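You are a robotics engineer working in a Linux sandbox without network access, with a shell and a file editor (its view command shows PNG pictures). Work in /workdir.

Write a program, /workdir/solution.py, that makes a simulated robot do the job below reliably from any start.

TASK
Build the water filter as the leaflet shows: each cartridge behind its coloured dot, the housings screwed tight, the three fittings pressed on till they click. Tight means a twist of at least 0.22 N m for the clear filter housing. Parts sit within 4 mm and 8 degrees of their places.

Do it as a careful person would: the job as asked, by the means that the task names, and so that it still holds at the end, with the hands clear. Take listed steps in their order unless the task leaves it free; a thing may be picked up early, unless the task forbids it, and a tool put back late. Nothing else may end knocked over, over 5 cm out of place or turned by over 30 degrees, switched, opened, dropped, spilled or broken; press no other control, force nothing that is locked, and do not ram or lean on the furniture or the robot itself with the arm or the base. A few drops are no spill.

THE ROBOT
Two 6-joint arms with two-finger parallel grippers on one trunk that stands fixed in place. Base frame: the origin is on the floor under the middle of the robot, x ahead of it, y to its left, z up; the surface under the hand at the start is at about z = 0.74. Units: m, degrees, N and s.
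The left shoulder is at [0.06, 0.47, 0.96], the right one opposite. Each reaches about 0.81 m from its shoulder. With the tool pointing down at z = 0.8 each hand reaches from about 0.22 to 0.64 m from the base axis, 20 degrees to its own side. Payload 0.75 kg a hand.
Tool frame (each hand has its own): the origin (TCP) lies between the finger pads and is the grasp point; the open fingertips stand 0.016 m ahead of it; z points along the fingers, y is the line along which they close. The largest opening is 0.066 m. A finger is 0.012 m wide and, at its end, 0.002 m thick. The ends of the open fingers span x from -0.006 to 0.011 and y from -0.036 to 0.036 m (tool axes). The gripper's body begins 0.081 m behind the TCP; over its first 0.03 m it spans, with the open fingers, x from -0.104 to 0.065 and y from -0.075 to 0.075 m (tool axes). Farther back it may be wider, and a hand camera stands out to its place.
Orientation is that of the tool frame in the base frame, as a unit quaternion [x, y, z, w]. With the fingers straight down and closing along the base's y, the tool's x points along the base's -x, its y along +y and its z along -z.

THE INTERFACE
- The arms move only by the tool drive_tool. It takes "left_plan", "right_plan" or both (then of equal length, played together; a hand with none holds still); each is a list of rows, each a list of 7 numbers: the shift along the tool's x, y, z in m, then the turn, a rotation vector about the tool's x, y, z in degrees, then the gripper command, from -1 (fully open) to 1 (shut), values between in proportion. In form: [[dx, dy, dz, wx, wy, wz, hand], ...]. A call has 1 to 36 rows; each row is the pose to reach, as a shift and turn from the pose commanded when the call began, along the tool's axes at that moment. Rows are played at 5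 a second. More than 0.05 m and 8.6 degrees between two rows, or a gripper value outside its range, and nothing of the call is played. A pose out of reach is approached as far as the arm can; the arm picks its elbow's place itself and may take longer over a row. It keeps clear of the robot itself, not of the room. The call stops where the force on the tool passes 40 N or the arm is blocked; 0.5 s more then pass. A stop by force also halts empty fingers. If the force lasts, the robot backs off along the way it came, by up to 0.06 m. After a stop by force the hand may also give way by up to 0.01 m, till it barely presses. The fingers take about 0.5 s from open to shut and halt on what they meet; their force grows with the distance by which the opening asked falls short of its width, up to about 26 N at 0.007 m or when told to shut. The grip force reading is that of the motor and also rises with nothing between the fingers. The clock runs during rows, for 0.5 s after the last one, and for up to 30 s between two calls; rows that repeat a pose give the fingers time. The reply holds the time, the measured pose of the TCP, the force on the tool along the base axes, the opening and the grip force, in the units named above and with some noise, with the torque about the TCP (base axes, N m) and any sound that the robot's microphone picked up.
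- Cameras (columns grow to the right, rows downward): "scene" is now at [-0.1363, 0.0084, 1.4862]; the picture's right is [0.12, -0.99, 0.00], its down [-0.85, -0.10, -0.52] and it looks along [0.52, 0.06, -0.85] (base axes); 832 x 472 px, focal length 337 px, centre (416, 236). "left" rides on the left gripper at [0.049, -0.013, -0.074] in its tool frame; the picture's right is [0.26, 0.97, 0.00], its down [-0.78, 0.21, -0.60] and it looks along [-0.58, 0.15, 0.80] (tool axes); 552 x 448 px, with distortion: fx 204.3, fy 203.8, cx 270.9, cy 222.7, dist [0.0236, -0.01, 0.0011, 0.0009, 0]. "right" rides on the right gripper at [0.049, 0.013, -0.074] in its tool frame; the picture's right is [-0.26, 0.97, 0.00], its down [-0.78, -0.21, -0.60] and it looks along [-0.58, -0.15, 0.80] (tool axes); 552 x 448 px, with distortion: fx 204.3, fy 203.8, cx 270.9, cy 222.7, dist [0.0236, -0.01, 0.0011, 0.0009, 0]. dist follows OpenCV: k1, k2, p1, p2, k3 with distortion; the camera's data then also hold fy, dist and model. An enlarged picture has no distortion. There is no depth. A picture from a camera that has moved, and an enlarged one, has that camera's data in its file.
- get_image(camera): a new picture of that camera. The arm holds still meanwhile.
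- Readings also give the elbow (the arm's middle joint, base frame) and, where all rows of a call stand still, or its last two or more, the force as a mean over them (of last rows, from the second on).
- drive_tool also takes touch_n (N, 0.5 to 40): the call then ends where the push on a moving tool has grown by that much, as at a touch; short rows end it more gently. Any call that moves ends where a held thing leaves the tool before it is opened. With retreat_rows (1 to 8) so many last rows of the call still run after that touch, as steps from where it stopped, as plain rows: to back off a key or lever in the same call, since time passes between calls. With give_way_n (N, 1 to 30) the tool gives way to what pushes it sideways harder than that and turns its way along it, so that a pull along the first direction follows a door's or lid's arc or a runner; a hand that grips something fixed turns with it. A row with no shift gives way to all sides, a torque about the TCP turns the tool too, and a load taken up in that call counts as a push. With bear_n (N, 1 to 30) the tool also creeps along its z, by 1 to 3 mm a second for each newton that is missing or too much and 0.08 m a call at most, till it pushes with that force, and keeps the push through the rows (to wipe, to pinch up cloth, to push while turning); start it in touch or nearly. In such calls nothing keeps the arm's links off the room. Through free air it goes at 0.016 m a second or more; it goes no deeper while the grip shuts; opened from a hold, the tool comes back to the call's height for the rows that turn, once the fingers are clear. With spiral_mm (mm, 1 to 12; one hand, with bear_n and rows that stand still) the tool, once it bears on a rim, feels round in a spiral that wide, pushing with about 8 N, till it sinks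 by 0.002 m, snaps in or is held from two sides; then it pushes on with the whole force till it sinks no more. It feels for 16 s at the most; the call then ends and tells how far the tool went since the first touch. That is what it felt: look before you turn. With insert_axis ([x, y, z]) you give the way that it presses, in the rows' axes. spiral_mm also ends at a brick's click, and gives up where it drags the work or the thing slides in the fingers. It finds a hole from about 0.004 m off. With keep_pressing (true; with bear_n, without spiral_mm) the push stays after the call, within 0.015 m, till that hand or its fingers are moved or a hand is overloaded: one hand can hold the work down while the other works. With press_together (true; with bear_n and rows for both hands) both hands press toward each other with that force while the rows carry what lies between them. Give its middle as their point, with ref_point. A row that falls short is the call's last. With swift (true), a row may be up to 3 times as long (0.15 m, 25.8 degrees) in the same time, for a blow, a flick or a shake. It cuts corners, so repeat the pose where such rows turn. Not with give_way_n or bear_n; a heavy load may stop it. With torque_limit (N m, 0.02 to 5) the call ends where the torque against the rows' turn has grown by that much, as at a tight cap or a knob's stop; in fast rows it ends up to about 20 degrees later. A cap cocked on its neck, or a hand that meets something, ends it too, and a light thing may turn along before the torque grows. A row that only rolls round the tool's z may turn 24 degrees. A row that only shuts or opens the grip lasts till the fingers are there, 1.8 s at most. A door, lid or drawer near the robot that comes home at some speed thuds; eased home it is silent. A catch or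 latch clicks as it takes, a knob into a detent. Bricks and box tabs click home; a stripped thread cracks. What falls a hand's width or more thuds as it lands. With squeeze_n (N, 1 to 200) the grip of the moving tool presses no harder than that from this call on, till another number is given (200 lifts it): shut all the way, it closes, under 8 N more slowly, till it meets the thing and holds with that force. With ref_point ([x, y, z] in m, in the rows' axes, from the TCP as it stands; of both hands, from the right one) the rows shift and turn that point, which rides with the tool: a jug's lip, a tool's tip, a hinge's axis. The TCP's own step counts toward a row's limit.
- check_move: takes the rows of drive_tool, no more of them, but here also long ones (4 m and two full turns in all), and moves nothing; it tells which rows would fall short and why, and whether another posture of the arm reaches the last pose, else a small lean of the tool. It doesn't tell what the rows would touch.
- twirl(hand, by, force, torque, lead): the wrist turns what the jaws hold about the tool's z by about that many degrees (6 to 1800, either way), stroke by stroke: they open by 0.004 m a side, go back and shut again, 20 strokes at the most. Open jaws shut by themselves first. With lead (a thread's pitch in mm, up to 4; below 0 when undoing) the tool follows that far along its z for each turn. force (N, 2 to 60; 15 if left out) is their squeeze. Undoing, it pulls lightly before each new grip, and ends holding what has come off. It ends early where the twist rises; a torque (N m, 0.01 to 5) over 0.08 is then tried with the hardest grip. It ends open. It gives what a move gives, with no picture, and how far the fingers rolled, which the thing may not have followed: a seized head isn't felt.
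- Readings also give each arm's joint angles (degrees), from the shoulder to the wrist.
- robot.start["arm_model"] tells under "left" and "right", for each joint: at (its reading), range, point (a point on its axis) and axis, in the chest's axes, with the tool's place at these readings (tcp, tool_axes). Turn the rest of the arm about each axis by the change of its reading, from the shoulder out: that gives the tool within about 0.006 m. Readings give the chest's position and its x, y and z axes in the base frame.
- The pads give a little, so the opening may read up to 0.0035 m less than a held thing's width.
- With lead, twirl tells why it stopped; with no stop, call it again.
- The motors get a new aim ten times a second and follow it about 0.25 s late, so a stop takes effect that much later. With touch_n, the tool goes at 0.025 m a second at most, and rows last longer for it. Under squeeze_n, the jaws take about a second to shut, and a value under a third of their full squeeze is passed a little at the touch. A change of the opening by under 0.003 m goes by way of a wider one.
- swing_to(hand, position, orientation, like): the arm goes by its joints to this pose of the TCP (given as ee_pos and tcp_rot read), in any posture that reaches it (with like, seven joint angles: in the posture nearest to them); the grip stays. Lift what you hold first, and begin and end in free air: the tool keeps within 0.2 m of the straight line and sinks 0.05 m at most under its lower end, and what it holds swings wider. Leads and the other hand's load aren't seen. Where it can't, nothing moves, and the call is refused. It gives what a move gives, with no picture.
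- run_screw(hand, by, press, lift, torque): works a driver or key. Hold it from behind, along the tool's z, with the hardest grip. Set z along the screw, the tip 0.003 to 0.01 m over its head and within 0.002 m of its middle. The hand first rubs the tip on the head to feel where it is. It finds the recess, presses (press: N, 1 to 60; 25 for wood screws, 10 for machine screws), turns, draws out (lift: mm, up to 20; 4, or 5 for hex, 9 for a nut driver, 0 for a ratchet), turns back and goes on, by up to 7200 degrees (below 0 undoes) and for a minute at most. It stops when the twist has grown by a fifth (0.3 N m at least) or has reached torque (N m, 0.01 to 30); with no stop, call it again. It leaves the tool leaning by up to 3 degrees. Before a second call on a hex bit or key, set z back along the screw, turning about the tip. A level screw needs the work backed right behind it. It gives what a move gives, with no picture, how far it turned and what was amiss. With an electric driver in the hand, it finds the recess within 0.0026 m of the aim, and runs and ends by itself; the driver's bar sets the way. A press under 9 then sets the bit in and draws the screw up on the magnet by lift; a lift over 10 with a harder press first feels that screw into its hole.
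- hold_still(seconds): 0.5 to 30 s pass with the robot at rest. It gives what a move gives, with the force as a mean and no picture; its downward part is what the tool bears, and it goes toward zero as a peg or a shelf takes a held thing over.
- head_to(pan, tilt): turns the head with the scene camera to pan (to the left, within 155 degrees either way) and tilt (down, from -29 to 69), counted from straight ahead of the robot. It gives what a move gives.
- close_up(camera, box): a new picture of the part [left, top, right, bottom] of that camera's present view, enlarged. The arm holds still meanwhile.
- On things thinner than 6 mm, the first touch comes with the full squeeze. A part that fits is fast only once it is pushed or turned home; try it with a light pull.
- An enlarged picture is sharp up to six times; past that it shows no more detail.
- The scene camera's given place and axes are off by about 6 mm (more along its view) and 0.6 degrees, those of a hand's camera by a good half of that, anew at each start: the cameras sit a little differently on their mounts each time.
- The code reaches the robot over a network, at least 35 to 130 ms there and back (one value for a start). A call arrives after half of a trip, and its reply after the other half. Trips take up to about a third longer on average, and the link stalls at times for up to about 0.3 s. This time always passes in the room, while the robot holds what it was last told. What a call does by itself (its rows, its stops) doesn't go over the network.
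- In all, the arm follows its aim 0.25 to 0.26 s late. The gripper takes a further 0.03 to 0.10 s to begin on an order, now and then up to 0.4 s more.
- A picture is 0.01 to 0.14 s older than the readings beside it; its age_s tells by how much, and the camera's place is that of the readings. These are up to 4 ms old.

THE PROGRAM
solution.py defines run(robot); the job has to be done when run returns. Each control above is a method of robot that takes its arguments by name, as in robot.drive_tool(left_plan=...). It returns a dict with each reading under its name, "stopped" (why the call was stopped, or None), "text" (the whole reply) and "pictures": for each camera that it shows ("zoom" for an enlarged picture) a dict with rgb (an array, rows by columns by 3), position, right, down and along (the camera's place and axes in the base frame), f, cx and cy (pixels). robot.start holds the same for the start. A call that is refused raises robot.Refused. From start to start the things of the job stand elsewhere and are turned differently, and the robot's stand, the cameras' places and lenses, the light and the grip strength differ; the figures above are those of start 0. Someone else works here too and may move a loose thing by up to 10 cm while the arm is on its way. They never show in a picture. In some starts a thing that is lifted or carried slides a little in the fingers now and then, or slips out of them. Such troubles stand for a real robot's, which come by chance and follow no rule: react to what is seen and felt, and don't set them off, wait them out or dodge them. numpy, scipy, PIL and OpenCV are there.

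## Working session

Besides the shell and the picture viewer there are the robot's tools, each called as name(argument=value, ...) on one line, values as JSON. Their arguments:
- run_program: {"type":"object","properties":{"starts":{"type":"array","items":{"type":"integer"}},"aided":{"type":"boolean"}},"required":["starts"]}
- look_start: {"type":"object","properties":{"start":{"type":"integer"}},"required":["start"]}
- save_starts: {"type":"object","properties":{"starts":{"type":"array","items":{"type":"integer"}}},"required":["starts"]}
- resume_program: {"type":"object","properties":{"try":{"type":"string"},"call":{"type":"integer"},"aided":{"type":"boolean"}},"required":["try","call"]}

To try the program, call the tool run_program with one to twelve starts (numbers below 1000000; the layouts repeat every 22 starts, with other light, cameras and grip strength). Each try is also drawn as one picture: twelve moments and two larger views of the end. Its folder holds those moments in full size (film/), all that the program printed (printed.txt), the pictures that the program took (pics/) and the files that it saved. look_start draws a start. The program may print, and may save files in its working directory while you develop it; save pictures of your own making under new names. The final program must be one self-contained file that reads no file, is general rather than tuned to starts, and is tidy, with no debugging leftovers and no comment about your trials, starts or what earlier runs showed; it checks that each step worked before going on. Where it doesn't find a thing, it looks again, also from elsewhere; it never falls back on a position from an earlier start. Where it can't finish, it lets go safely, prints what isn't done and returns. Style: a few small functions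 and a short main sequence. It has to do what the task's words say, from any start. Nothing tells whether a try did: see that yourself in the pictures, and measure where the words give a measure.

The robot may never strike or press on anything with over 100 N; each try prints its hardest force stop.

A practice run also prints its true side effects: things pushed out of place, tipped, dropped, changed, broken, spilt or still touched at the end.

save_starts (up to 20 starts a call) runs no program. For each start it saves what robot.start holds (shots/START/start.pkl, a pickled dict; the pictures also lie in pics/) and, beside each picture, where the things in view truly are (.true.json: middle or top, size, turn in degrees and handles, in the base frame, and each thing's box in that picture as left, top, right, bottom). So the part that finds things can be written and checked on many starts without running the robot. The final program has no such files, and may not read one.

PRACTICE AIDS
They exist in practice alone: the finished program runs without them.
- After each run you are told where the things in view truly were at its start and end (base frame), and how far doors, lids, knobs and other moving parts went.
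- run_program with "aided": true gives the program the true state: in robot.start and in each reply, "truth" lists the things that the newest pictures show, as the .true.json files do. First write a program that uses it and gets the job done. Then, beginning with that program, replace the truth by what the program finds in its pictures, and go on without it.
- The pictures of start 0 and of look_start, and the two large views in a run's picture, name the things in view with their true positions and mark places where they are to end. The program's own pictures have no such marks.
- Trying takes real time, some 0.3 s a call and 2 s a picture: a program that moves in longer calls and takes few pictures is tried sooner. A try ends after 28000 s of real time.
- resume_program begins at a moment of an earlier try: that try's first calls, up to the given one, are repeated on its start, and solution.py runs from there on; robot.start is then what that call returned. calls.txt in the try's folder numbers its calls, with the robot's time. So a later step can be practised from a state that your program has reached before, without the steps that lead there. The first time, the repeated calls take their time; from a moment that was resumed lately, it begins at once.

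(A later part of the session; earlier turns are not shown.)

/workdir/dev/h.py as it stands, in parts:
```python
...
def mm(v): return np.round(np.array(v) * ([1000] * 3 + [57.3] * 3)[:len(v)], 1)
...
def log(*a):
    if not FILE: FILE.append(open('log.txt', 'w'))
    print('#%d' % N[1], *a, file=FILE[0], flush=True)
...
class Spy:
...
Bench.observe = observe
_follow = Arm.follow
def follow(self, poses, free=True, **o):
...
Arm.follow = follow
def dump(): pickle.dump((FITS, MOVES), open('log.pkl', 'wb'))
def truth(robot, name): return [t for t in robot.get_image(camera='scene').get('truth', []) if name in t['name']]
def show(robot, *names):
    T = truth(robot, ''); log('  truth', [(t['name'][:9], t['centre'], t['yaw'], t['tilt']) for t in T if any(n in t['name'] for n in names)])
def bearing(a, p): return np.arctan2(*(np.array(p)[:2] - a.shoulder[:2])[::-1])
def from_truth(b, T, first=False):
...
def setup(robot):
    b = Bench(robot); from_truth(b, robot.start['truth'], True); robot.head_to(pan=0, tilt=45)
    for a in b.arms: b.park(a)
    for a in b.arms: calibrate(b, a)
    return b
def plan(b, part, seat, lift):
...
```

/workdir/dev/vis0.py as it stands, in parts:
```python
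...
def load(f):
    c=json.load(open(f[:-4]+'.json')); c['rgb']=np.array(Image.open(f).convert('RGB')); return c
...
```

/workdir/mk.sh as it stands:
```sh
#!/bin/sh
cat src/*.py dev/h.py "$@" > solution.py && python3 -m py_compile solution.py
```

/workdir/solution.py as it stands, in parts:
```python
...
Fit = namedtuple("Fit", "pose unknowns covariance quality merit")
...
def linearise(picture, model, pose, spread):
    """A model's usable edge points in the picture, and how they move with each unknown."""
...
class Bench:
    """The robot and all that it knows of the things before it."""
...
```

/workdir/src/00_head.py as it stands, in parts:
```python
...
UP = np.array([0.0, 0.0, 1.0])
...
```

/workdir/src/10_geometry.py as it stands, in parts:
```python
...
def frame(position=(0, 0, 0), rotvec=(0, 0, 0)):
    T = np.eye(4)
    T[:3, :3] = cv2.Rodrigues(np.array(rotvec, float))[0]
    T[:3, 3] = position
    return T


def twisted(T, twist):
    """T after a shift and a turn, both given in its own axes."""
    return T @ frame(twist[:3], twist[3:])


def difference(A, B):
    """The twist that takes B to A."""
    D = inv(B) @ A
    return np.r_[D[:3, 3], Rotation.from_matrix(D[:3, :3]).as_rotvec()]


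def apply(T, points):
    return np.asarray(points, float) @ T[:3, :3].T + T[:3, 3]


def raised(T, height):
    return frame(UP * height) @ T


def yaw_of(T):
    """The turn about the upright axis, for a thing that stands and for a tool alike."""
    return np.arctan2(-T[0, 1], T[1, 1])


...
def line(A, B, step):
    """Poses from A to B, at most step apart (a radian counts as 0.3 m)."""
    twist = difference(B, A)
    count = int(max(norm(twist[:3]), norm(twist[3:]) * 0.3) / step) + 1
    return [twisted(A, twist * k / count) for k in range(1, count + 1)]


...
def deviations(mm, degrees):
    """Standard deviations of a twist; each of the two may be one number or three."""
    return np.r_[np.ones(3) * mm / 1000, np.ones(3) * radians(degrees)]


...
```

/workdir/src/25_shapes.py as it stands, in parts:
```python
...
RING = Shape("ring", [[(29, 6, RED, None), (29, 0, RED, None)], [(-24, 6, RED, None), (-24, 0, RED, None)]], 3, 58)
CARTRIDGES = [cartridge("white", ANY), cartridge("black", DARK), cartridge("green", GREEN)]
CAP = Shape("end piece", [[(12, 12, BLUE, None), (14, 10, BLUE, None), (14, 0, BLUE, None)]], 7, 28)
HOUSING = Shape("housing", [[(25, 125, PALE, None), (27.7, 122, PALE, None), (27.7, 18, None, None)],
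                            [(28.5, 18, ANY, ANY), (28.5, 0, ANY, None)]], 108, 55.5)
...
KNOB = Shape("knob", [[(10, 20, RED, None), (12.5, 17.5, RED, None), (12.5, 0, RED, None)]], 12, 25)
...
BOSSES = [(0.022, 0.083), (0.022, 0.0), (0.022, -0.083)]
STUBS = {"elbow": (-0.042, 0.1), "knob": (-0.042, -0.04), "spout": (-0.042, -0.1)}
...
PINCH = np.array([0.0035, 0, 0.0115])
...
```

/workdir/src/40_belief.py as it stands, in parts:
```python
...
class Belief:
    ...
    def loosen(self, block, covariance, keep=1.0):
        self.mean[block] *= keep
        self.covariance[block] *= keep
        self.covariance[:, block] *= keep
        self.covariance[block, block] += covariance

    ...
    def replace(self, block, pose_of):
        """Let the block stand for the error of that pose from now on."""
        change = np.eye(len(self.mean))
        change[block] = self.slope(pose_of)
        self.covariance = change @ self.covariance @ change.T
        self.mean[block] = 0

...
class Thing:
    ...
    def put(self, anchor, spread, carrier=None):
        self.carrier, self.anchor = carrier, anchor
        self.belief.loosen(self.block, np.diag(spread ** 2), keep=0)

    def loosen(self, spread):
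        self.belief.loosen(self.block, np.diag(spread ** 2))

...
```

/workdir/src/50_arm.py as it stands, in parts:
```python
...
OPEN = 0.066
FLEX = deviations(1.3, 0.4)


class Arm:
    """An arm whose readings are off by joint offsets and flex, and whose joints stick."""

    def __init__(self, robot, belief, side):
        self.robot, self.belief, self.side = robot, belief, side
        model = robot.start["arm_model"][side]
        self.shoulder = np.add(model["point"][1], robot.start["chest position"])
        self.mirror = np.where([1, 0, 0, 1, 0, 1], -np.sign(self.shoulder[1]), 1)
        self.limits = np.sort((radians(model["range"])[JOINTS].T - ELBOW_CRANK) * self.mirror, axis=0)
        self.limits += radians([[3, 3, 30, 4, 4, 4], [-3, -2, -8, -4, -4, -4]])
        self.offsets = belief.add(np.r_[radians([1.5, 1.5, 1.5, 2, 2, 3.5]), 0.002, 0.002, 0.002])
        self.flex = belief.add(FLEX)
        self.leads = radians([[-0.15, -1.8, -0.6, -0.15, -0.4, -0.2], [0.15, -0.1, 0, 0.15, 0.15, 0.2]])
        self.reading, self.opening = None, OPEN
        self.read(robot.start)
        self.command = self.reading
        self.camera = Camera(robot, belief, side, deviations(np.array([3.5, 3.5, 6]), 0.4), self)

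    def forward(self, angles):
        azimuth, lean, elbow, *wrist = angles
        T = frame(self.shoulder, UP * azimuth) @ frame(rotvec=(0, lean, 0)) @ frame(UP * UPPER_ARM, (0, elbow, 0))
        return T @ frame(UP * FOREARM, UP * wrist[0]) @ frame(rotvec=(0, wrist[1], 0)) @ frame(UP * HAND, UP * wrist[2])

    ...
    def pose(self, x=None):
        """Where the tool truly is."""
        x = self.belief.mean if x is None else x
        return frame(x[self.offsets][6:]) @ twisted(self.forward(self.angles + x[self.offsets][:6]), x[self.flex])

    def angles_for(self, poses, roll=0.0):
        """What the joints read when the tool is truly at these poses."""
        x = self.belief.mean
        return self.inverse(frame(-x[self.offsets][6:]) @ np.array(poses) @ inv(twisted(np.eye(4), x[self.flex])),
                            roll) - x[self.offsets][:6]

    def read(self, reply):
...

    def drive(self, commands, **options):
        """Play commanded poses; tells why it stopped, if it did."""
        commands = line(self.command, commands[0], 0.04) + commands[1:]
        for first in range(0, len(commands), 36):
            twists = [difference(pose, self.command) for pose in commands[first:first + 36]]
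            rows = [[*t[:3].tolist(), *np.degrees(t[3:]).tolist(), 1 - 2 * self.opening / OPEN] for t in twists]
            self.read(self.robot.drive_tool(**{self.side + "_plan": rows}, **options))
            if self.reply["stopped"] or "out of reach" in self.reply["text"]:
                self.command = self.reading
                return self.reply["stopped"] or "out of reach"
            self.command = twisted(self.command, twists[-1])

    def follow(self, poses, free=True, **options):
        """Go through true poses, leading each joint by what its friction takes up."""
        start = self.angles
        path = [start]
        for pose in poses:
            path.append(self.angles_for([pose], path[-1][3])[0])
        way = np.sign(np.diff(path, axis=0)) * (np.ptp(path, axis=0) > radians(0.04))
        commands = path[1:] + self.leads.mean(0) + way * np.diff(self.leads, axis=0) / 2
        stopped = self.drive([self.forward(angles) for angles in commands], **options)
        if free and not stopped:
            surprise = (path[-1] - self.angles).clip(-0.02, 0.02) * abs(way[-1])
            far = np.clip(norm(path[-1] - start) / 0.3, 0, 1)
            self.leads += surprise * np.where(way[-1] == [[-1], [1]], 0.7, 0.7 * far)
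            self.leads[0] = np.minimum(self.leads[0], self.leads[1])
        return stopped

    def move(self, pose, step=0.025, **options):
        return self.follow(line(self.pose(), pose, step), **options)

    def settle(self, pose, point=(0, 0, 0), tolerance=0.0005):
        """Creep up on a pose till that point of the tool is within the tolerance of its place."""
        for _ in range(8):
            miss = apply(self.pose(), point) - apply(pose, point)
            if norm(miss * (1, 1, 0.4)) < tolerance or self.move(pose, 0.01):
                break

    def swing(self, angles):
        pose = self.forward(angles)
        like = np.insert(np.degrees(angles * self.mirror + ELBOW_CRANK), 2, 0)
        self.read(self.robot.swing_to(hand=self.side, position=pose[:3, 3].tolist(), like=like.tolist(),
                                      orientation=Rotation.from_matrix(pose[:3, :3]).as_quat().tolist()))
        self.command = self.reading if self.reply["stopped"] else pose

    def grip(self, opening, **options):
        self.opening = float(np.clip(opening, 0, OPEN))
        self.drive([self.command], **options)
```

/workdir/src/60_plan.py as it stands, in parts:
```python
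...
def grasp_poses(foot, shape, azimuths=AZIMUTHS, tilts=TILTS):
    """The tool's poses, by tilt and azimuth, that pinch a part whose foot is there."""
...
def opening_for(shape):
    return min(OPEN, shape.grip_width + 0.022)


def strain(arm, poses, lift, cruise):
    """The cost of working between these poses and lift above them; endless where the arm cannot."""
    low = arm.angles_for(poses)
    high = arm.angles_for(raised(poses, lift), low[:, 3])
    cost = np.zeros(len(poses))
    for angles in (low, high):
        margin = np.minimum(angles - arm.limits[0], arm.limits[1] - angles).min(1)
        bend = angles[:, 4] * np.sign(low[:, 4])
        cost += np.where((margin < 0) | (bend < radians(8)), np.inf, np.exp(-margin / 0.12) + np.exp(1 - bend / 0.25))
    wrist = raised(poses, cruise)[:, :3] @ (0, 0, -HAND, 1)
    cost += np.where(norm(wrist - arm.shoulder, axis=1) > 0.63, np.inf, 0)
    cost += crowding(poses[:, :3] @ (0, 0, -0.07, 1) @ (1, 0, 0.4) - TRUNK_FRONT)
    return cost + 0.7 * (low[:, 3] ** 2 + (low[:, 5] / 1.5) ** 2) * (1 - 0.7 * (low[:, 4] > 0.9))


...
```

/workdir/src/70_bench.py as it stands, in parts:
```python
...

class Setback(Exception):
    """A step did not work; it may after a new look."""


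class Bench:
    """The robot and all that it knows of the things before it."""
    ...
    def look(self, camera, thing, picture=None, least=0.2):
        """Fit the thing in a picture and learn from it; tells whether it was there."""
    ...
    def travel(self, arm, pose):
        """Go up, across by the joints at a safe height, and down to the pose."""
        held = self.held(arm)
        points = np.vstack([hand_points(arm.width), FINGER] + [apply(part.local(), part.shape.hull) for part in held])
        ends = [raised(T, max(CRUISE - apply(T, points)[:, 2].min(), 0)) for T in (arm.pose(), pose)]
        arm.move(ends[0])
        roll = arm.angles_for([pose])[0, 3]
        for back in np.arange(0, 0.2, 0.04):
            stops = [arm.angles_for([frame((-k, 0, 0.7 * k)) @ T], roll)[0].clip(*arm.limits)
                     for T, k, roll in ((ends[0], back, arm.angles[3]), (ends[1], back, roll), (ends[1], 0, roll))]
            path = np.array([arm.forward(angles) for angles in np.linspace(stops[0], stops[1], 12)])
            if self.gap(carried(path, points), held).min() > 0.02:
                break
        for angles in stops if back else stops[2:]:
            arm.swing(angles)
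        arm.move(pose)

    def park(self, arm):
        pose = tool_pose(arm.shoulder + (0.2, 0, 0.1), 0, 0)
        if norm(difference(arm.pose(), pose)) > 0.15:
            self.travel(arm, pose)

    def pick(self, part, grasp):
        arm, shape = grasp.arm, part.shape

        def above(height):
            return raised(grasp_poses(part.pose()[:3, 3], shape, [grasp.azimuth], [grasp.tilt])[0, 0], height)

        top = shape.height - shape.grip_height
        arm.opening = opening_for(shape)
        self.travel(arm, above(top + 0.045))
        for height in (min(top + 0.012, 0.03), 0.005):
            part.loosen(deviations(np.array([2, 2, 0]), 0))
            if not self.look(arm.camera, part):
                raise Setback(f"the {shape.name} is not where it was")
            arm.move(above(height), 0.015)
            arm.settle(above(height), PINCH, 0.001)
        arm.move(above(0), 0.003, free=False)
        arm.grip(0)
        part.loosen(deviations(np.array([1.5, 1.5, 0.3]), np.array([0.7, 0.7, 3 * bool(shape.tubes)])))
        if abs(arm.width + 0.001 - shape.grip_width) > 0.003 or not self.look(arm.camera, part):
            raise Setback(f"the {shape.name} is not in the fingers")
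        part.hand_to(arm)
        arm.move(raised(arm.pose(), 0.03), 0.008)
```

```bash
cd /workdir
python3 - <<'EOF'
s=open('src/50_arm.py').read()
s=s.replace('''        self.leads = radians([[-0.15, -1.8, -0.6, -0.15, -0.4, -0.2], [0.15, -0.1, 0, 0.15, 0.15, 0.2]])
        self.reading, self.opening = None, OPEN
''','''        self.reading, self.opening, self.lead = None, OPEN, np.zeros(6)
''')
a=s.index('    def drive('); b=s.index('    def swing(')
s=s[:a]+'''    def drive(self, commands, **options):
        """Play commanded poses; tells why it stopped, if it did."""
        for first in range(0, len(commands), 36):
            twists = [difference(pose, self.command) for pose in commands[first:first + 36]]
            rows = [[*t[:3].tolist(), *np.degrees(t[3:]).tolist(), 1 - 2 * self.opening / OPEN] for t in twists]
            self.read(self.robot.drive_tool(**{self.side + "_plan": rows}, **options))
            if self.reply["stopped"] or "out of reach" in self.reply["text"]:
                self.command = self.reading
                return self.reply["stopped"] or "out of reach"
            self.command = self.reading if "bear_n" in options else twisted(self.command, twists[-1])

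    def aim(self, pose):
        """The command that brings the tool to a true pose from above."""
        return twisted(self.forward(self.angles_for([pose])[0]), self.lead)

    def move(self, pose, step=0.025, **options):
        return self.drive(line(self.command, self.aim(pose), step), **options)

    def lift(self, height, step=0.025):
        self.move(raised(self.pose(), height + STICKING), step)

    def lower(self, pose, point=PINCH, tolerance=1.0):
        """Come down on a pose, where the joints' friction acts alike each time, till the point is over its place."""
        for attempt in range(7):
            rise = max(STICKING + 0.008 - (self.pose() - pose)[2, 3] * 2.5, 0)
            stops = [self.command] + [raised(self.aim(pose), rise)] * (rise > 0.003) + [self.aim(pose)]
            if self.drive([T for a, b in zip(stops, stops[1:]) for T in line(a, b, 0.012)]):
                raise Setback("the hand met something on its way down")
            self.lead += (difference(self.command, self.reading) - self.lead) * (0.5 if attempt else 0.8)
            miss = apply(self.pose(), point) - apply(pose, point)
            if norm(miss * (1, 1, 0.3)) < tolerance * (1 + 0.1 * attempt):
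                break

    def bear(self, force, rows=6, **options):
        """Creep straight down till the tool pushes with that force."""
        self.drive([self.command] * rows, bear_n=force, insert_axis=(-UP @ self.pose()[:3, :3]).tolist(), **options)

'''+s[b:]
s=s.replace("FLEX = deviations(1.3, 0.4)\n","STICKING = 0.016\nFLEX = deviations(1.3, 0.4)\n")
s=s.replace('''class Arm:''','''class Setback(Exception):
    """A step did not work; it may after a new look."""


class Arm:''')
open('src/50_arm.py','w').write(s)
s=open('src/70_bench.py').read()
s=s.replace('''class Setback(Exception):
    """A step did not work; it may after a new look."""


''','')
s=s.replace("        arm.move(ends[0])\n","        arm.move(raised(ends[0], STICKING))\n")
s=s.replace('''            arm.swing(angles)
        arm.move(pose)
''','''            arm.swing(angles)
        arm.lead = difference(arm.command, arm.reading)
        arm.lower(pose)
''')
s=s.replace('''            arm.move(above(height), 0.015)
            arm.settle(above(height), PINCH, 0.001)
        arm.move(above(0), 0.003, free=False)
''','''            arm.lower(above(height), PINCH, tolerance)
        if shape.height < 0.015:
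            arm.bear(1)
''').replace("for height in (min(top + 0.012, 0.03), 0.005):","for height, tolerance in ((min(top + 0.012, 0.03), 0.003), (0.004 * (shape.height < 0.015), 0.0012)):")
s=s.replace("arm.move(raised(arm.pose(), 0.03), 0.008)","arm.lift(0.02, 0.01)")
open('src/70_bench.py','w').write(s)
s=open('src/60_plan.py').read()
s=s.replace("np.exp(-margin / 0.12) + np.exp(1 - bend / 0.25))","np.exp(-margin / 0.12) + np.exp(1 - bend / 0.25))").replace("    wrist = raised(","    cost += (radians(35) / low[:, 2]) ** 3\n    wrist = raised(")
open('src/60_plan.py','w').write(s)
s=open('dev/h.py').read()
a=s.index('_follow = Arm.follow'); b=s.index('def dump')
s=s[:a]+'''_lower = Arm.lower
def lower(self, pose, point=PINCH, tolerance=1.0):
    n = N[1]; _lower(self, pose, point, tolerance); miss = apply(self.pose(), point) - apply(pose, point)
    MOVES.append(dict(call=N[1], n=N[1] - n, miss=miss, tol=tolerance, angles=self.angles))
    if tolerance < 0.002: log('  lower x%d' % (N[1] - n), mm(miss), 'elbow %.0f' % np.degrees(self.angles[2]))
Arm.lower = lower
'''+s[b:]
s=s.replace("[(t['name'][:9], t['centre'], t['yaw'], t['tilt']) for t in T if any(n in t['name'] for n in names)])","[(t['name'][:5], *t['centre'], t['yaw'], t['tilt']) for t in T if any(n in t['name'] for n in names) and (t['foot_top_z'][0] > 0.745 or t['tilt'] or 'base' in t['name'])])")
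open('dev/h.py','w').write(s)
EOF
cat > dev/e6.py <<'EOF'
def put_on(b, shape, host, at, entry, lift=0.04, force=6, off=(0.002, 0.002, 0), yaw=0):
    from_truth(b, truth(b.robot, ''))
    local = frame(at, UP * radians(yaw))
    opts = [(*plan(b, p, host.pose() @ local, lift), p) for p in b.parts if p.shape is shape and not p.carrier]
    cost, g, part = min(opts, key=lambda o: o[0]); a = g.arm
    log('PLAN', shape.name, '%.1f' % cost, a.side, np.degrees(g[1:]), part.pose()[:3, 3])
    if not np.isfinite(cost): return
    yaw = yaw_of(part.pose()) + g.turn - yaw_of(host.pose()); local = frame(at, UP * yaw)
    b.pick(part, g); log('in hand', mm(apply(part.local(), (0, 0, shape.grip_height))), a.width)
    above = lambda h: raised(host.pose() @ local, h) @ inv(part.local())
    b.travel(a, above(max(lift - 0.012, entry + 0.02)))
    part.loosen(deviations(1, 1.5) * [1, 1, 1, 1, 1, 0]); b.look(a.camera, part); b.look(a.camera, host)
    if lift > 0.1: a.lower(above(lift - 0.015), part.local()[:3, 3], 0.002)
    a.lower(above(entry + 0.009), part.local()[:3, 3]); b.look(a.camera, host); b.look(a.camera, part)
    a.lower(frame(off) @ above(entry + 0.004), part.local()[:3, 3], 0.0009); log('at', mm(apply(inv(host.pose()), part.pose()[:3, 3]) - at)); show(b.robot, shape.name)
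    a.bear(force, spiral_mm=4); log('sunk', mm(apply(inv(host.pose()), part.pose()[:3, 3]) - at), a.force); show(b.robot, shape.name, 'base')
    a.grip(opening_for(shape)); part.put(local, deviations(0.5, 0.5) * [1, 1, 1, 1, 1, 0], host)
    a.lift(0.03, 0.01); b.look(a.camera, part); b.park(a); show(b.robot, shape.name, 'base')
    return part
def screw(b, part):
    a = b.arms[1]; p = part.pose()[:3, 3] + UP * 0.005
    T = grasp_poses(p, HOUSING, [bearing(a, p)], [0])[0, 0]; a.opening = OPEN
    b.travel(a, raised(T, 0.04)); a.lower(T, PINCH, 0.001); log('MARK')
    for k in range(7):
        a.read(a.robot.twirl(hand=a.side, by=180, force=20, lead=2.0, torque=0.3)); a.command = a.reading; a.opening = OPEN; show(a.robot, 'housing', 'base')
    b.park(a)
def run(robot):
    try:
        b = setup(Spy(robot)); at = BOSSES[2]
        put_on(b, RING, b.base, (*at, 0.028), 0.015, force=3)
        c = put_on(b, CARTRIDGES[2], b.base, (*at, 0.0435), 0.012)
        put_on(b, CAP, c, (0, 0, 0.0945), 0.006)
        screw(b, put_on(b, HOUSING, b.base, (*at, 0.034), 0.009, 0.135))
        put_on(b, KNOB, b.base, (*STUBS['knob'], 0.028), 0.012, force=12)
    finally: dump()
EOF
./mk.sh dev/e6.py
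```

```text
(no output)
```

run_program(starts=[7], aided=true)

```text
start 7: the program crashed; ended at 4 s after 3 calls; force stops 0; side effects: none; picture: runs/014_start7/film.png
truly, at the start (base frame, m): water filter base middle [0.448, -0.006, 0.767], turned -89.0 degrees; orange sealing ring middle [0.359, 0.241, 0.743], turned -2.0 degrees; white cartridge middle [0.443, 0.187, 0.79], turned -123.0 degrees; blue end piece middle [0.234, -0.005, 0.746], turned -7.0 degrees; orange sealing ring middle [0.267, 0.266, 0.743], turned 5.0 degrees; black cartridge middle [0.374, 0.171, 0.79], turned 74.0 degrees; blue end piece middle [0.251, 0.047, 0.746], turned 82.0 degrees; orange sealing ring middle [0.247, 0.126, 0.743], turned 80.0 degrees; green cartridge middle [0.434, 0.28, 0.79], turned 124.0 degrees; blue end piece middle [0.342, -0.019, 0.746], turned 84.0 degrees; clear filter housing middle [0.476, -0.197, 0.802], turned 89.0 degrees; clear filter housing middle [0.45, -0.297, 0.802], turned 78.0 degrees; clear filter housing middle [0.308, -0.089, 0.802], turned 106.0 degrees; grey inlet elbow middle [0.381, -0.292, 0.755], turned -151.0 degrees; red flow knob middle [0.313, -0.283, 0.75], turned -115.0 degrees; swan neck spout middle [0.26, -0.223, 0.81], turned -95.0 degrees
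truly, at the end (base frame, m): water filter base middle [0.448, -0.006, 0.767], turned -89.0 degrees; orange sealing ring middle [0.359, 0.241, 0.743], turned -2.0 degrees; white cartridge middle [0.443, 0.187, 0.79], turned -123.0 degrees; blue end piece middle [0.234, -0.005, 0.746], turned -7.0 degrees; orange sealing ring middle [0.267, 0.266, 0.743], turned 5.0 degrees; black cartridge middle [0.374, 0.171, 0.79], turned 74.0 degrees; blue end piece middle [0.251, 0.047, 0.746], turned 82.0 degrees; orange sealing ring middle [0.247, 0.126, 0.743], turned 80.0 degrees; green cartridge middle [0.434, 0.28, 0.79], turned 124.0 degrees; blue end piece middle [0.342, -0.019, 0.746], turned 84.0 degrees; clear filter housing middle [0.476, -0.197, 0.802], turned 89.0 degrees; clear filter housing middle [0.45, -0.297, 0.802], turned 78.0 degrees; clear filter housing middle [0.308, -0.089, 0.802], turned 106.0 degrees; grey inlet elbow middle [0.381, -0.292, 0.755], turned -151.0 degrees; red flow knob middle [0.313, -0.283, 0.75], turned -115.0 degrees; swan neck spout middle [0.26, -0.223, 0.81], turned -95.0 degrees
Traceback (most recent call last):
  File "solution.py", line 854, in run
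    b = setup(Spy(robot)); at = BOSSES[2]
  File "solution.py", line 815, in setup
    for a in b.arms: b.park(a)
                     ~~~~~~^^^
  File "solution.py", line 714, in park
    self.travel(arm, pose)
    ~~~~~~~~~~~^^^^^^^^^^^
  File "solution.py", line 709, in travel
    arm.lower(pose)
    ~~~~~~~~~^^^^^^
  File "solution.py", line 782, in lower
    n = N[1]; _lower(self, pose, point, tolerance); miss = apply(self.pose(), point) - apply(pose, point)
              ~~~~~~^^^^^^^^^^^^^^^^^^^^^^^^^^^^^^
  File "solution.py", line 538, in lower
    stops = [self.command] + [raised(self.aim(pose), rise)] * (rise > 0.003) + [self.aim(pose)]
                             ~~~~~~~~~~~~~~~~~~~~~~~~~~~~~~~^~~~~~~~~~~~~~~~
TypeError: can't multiply sequence by non-int of type 'numpy.bool'
```

```bash
cd /workdir; cut -c1-260 runs/014_start7/log.txt | grep -v ' OK ' | head -120
```

```text
cut: runs/014_start7/log.txt: No such file or directory
```

```bash
cd /workdir; sed -i 's/\* (rise > 0.003) +/* bool(rise > 0.003) +/' src/50_arm.py
cat > dev/mock.py <<'EOF'
# smoke test of solution.py on a kinematic stand-in: python3 dev/mock.py START
import pickle,json,sys,os,copy
G={}; exec(compile(open('/workdir/solution.py').read(),'solution.py','exec'),G); globals().update({k:v for k,v in G.items() if not k.startswith('__')})
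st=int(sys.argv[1]); os.makedirs('/tmp/mock',exist_ok=True); os.chdir('/tmp/mock')
class Mock:
    class Refused(Exception): pass
    def __init__(s):
        s.start=pickle.load(open(f'/workdir/shots/{st}/start.pkl','rb')); s.start['truth']=json.load(open(f'/workdir/shots/{st}/pics/000_scene.true.json'))['things']
        s.r={k:v for k,v in s.start.items()}; s.r['text']=''; s.T={h:frame(s.r[h+'_ee_pos'],Rotation.from_quat(s.r[h+'_tcp_rot']).as_rotvec()) for h in('left','right')}; s.held=0.03
    def out(s):
        for h,T in s.T.items(): s.r[h+'_ee_pos']=T[:3,3].tolist(); s.r[h+'_tcp_rot']=Rotation.from_matrix(T[:3,:3]).as_quat().tolist()
        return dict(s.r)
    def drive_tool(s,**k):
        json.dumps(k)
        for h in s.T:
            rows=k.get(h+'_plan')
            if rows:
                assert len(rows)<=36; P=[np.eye(4)]+[frame(r[:3],np.radians(r[3:6])) for r in rows]
                for a,b in zip(P,P[1:]): d=difference(b,a); assert norm(d[:3])<.05 and norm(d[3:])<.15,d
                s.T[h]=s.T[h]@P[-1]; s.r[h+'_gripper_width']=max((1-rows[-1][6])*.033,s.held)
        return s.out()
    def swing_to(s,hand,position,orientation,like): s.T[hand]=frame(position,Rotation.from_quat(orientation).as_rotvec()); s.r[hand+'_joint angles']=like; return s.out()
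    def close_up(s,camera,box): return {'pictures':{'zoom':s.start['pictures'][camera]}}
    def __getattr__(s,n): return lambda **k:(json.dumps(k),s.out())[1]
m=Mock()
def fakefit(picture,model,pose,spread):
    linearise(picture,model,pose,spread); f=Fit(pose,np.zeros(6),np.eye(6)*.1,.5,.5); G.get('LAST',{})['f']=f,spread; return f
G['fit']=fakefit; G['draw']=lambda *a:None
_pick=Bench.pick
def pick(s,part,*a): m.held=part.shape.grip_width-.001; return _pick(s,part,*a)
Bench.pick=pick
run(m); print('mock ok')
EOF
./mk.sh dev/e6.py; time python3 dev/mock.py 7 2>&1 | tail -5; grep PLAN /tmp/mock/log.txt
```

```text
                    ~~~~~^^^
  File "solution.py", line 752, in extra
    def extra(r): return [l[:250] for l in r['text'].split('\n') if not l.startswith(('clock', 'left_', 'right_', 'chest', 'head pan', 'left joints', 'right joints', 'truth'))]
                                           ~^^^^^^^^
KeyError: 'text'
real	0m1.099s
user	0m1.168s
sys	0m0.094s
```

```bash
cd /workdir; sed -i "s/return {'pictures':{'zoom'/return {'text':'','pictures':{'zoom'/" dev/mock.py; time python3 dev/mock.py 7 2>&1 | tail -5; grep PLAN /tmp/mock/log.txt
```

```text
mock ok
#38 PLAN ring 8.4 left [ 35. 210. 100.] [0.27 0.27 0.74]
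#69 PLAN green cartridge 4.1 left [ 40. 240.  70.] [0.43 0.28 0.74]
#99 PLAN end piece 7.6 right [  20.  170. -130.] [0.25 0.05 0.74]
#130 PLAN housing 1.9 right [15. 40.  0.] [ 0.48 -0.2   0.74]
#182 PLAN knob 13.2 right [ 25. 180. 120.] [ 0.31 -0.28  0.74]
real	0m19.755s
user	0m19.571s
sys	0m0.359s
```

run_program(starts=[7], aided=true)

```text
start 7: the program crashed; ended at 272 s after 170 calls; force stops 0; side effects: wf bowl0 is still touched; picture: runs/015_start7/film.png
truly, at the start (base frame, m): water filter base middle [0.448, -0.006, 0.767], turned -89.0 degrees; orange sealing ring middle [0.359, 0.241, 0.743], turned -2.0 degrees; white cartridge middle [0.443, 0.187, 0.79], turned -123.0 degrees; blue end piece middle [0.234, -0.005, 0.746], turned -7.0 degrees; orange sealing ring middle [0.267, 0.266, 0.743], turned 5.0 degrees; black cartridge middle [0.374, 0.171, 0.79], turned 74.0 degrees; blue end piece middle [0.251, 0.047, 0.746], turned 82.0 degrees; orange sealing ring middle [0.247, 0.126, 0.743], turned 80.0 degrees; green cartridge middle [0.434, 0.28, 0.79], turned 124.0 degrees; blue end piece middle [0.342, -0.019, 0.746], turned 84.0 degrees; clear filter housing middle [0.476, -0.197, 0.802], turned 89.0 degrees; clear filter housing middle [0.45, -0.297, 0.802], turned 78.0 degrees; clear filter housing middle [0.308, -0.089, 0.802], turned 106.0 degrees; grey inlet elbow middle [0.381, -0.292, 0.755], turned -151.0 degrees; red flow knob middle [0.313, -0.283, 0.75], turned -115.0 degrees; swan neck spout middle [0.26, -0.223, 0.81], turned -95.0 degrees
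truly, at the end (base frame, m): water filter base middle [0.448, -0.006, 0.767], turned -89.0 degrees; orange sealing ring middle [0.359, 0.241, 0.743], turned -2.0 degrees; white cartridge middle [0.443, 0.187, 0.79], turned -123.0 degrees; blue end piece middle [0.234, -0.005, 0.746], turned -7.0 degrees; orange sealing ring middle [0.472, -0.09, 0.771], turned 82.0 degrees; black cartridge middle [0.374, 0.171, 0.79], turned 74.0 degrees; blue end piece middle [0.471, -0.089, 0.884], turned -47.0 degrees; orange sealing ring middle [0.247, 0.126, 0.743], turned 80.0 degrees; green cartridge middle [0.471, -0.089, 0.834], turned -170.0 degrees; blue end piece middle [0.342, -0.019, 0.746], turned 84.0 degrees; clear filter housing middle [0.469, -0.091, 1.013], turned 98.0 degrees; clear filter housing middle [0.45, -0.297, 0.802], turned 78.0 degrees; clear filter housing middle [0.308, -0.089, 0.802], turned 106.0 degrees; grey inlet elbow middle [0.381, -0.292, 0.755], turned -151.0 degrees; red flow knob middle [0.313, -0.283, 0.75], turned -115.0 degrees; swan neck spout middle [0.26, -0.223, 0.81], turned -95.0 degrees
Traceback (most recent call last):
  File "solution.py", line 858, in run
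    screw(b, put_on(b, HOUSING, b.base, (*at, 0.034), 0.009, 0.135))
             ~~~~~~^^^^^^^^^^^^^^^^^^^^^^^^^^^^^^^^^^^^^^^^^^^^^^^^
  File "solution.py", line 838, in put_on
    if lift > 0.1: a.lower(above(lift - 0.015), part.local()[:3, 3], 0.002)
                   ~~~~~~~^^^^^^^^^^^^^^^^^^^^^^^^^^^^^^^^^^^^^^^^^^^^^^^^^
  File "solution.py", line 782, in lower
    n = N[1]; _lower(self, pose, point, tolerance); miss = apply(self.pose(), point) - apply(pose, point)
              ~~~~~~^^^^^^^^^^^^^^^^^^^^^^^^^^^^^^
  File "solution.py", line 540, in lower
    raise Setback("the hand met something on its way down")
<run_path>.Setback: the hand met something on its way down
```

```bash
cd /workdir; cut -c1-260 runs/015_start7/log.txt | grep -v ' OK ' | head -120
```

```text
#19 offsets [ 0.47  0.49 -0.57  0.08  1.34 -1.28] mount [-2.1 -0.6 -7.3  0.1  0.1 -0.1]
#34 offsets [-0.38  0.62 -0.73 -0.49  1.38  0.95] mount [ 0.6  0.7 -4.1 -0.  -0.  -0.2]
#38 PLAN ring 8.3 left [ 35. 210.  80.] [0.27 0.27 0.74]
#48   lower x4 [-0.3 -0.4 -0.4] elbow 112
#52 in hand [ 5.  -0.1 14.1] 0.057
#65   lower x5 [-0.2  0.6 -1.4] elbow 34
#65 at [ 1.8  2.6 17.6]
#66   truth [('orang', 0.473, -0.086, 0.791, 85.0, 0)]
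#67     drive_tool ['the left tool went since the first touch: [-0.0019, -0.0018, -0.0127]', 'stopped in row 6 (left hand): it sank and bears again, or is held from two sides; the commanded pose is now the measured one']
#67 sunk [ 1.  -0.8  0.7] [-3.7  3.4  2.3]
#68   truth [('water', 0.448, -0.006, 0.767, -89.0, 0), ('orang', 0.472, -0.089, 0.773, 82.0, 2)]
#75   truth [('water', 0.448, -0.006, 0.767, -89.0, 0), ('orang', 0.472, -0.09, 0.771, 82.0, 0)]
#76 PLAN green cartridge 4.1 left [ 40. 240.  70.] [0.43 0.28 0.74]
#87   lower x5 [-0.1  0.7 -0.4] elbow 86
#90 in hand [ 2.7 -0.1 12.4] 0.0339
#101   lower x3 [-0.6  0.3  0.2] elbow 41
#101 at [ 1.5  2.3 16.2]
#102   truth [('green', 0.473, -0.087, 0.851, -166.0, 1)]
#103     drive_tool ['the left tool went since the first touch: [-0.0014, 0.0011, -0.0014]']
#103 sunk [ 0.8  0.3 -2.5] [-0.6  0.4  6. ]
#104   truth [('water', 0.448, -0.006, 0.767, -89.0, 0), ('green', 0.471, -0.088, 0.834, -172.0, 0)]
#111   truth [('water', 0.448, -0.006, 0.767, -89.0, 0), ('green', 0.471, -0.089, 0.834, -172.0, 0)]
#112 PLAN end piece 7.5 right [  20.  170. -130.] [0.25 0.05 0.74]
#120   lower x2 [-0.   1.1  1.3] elbow 42
#124 in hand [ 4.1 -0.  10.4] 0.0269
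#138   lower x6 [ 1.3 -0.2  0.5] elbow 67
#138 at [-3.6 -1.  10.5]
#139   truth [('blue ', 0.472, -0.088, 0.896, -48.0, 2)]
#140     drive_tool ['the right tool went since the first touch: [-0.002, -0.004, -0.0006]']
#140 sunk [-2.4  1.2 -1.5] [-0.7  0.2  4.8]
#141   truth [('water', 0.448, -0.006, 0.767, -89.0, 0), ('blue ', 0.471, -0.091, 0.885, -47.0, 1)]
#148   truth [('water', 0.448, -0.006, 0.767, -89.0, 0), ('blue ', 0.471, -0.09, 0.884, -47.0, 0)]
#149 PLAN housing 1.9 right [10. 30. 10.] [ 0.48 -0.2   0.74]
#159   lower x4 [ 0.5 -0.9  0.6] elbow 78
#162 in hand [ 3.7  0.  12.2] 0.0532
#170     drive_tool ['right hand out of reach, approached as far as the arm can: row 6 (row 6: the arm is stretched; short by 0.006 m and 0.0 degrees)']
```

```bash
cd /workdir && wc -l src/*.py dev/*.py && cat mk.sh
```

```text
   17 src/00_head.py
   70 src/10_geometry.py
   73 src/20_edges.py
   60 src/25_shapes.py
  126 src/30_picture.py
   97 src/40_belief.py
  117 src/50_arm.py
   77 src/60_plan.py
  101 src/70_bench.py
    8 dev/an1.py
   14 dev/ba1.py
   61 dev/ba2.py
   55 dev/ba3.py
   10 dev/data.py
   19 dev/e1.py
   30 dev/e2.py
   25 dev/e3.py
   22 dev/e4.py
   14 dev/e5.py
   35 dev/e6.py
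   18 dev/e7.py
   16 dev/e8.py
   21 dev/err.py
   27 dev/err2.py
   48 dev/fing.py
   87 dev/h.py
   26 dev/kin0.py
   12 dev/leaf.py
   19 dev/lib.py
   11 dev/m.py
   32 dev/mock.py
   10 dev/t1.py
   18 dev/vis0.py
   50 dev/vis1.py
   51 dev/xlib.py
 1477 total
#!/bin/sh
cat src/*.py dev/h.py "$@" > solution.py && python3 -m py_compile solution.py
```

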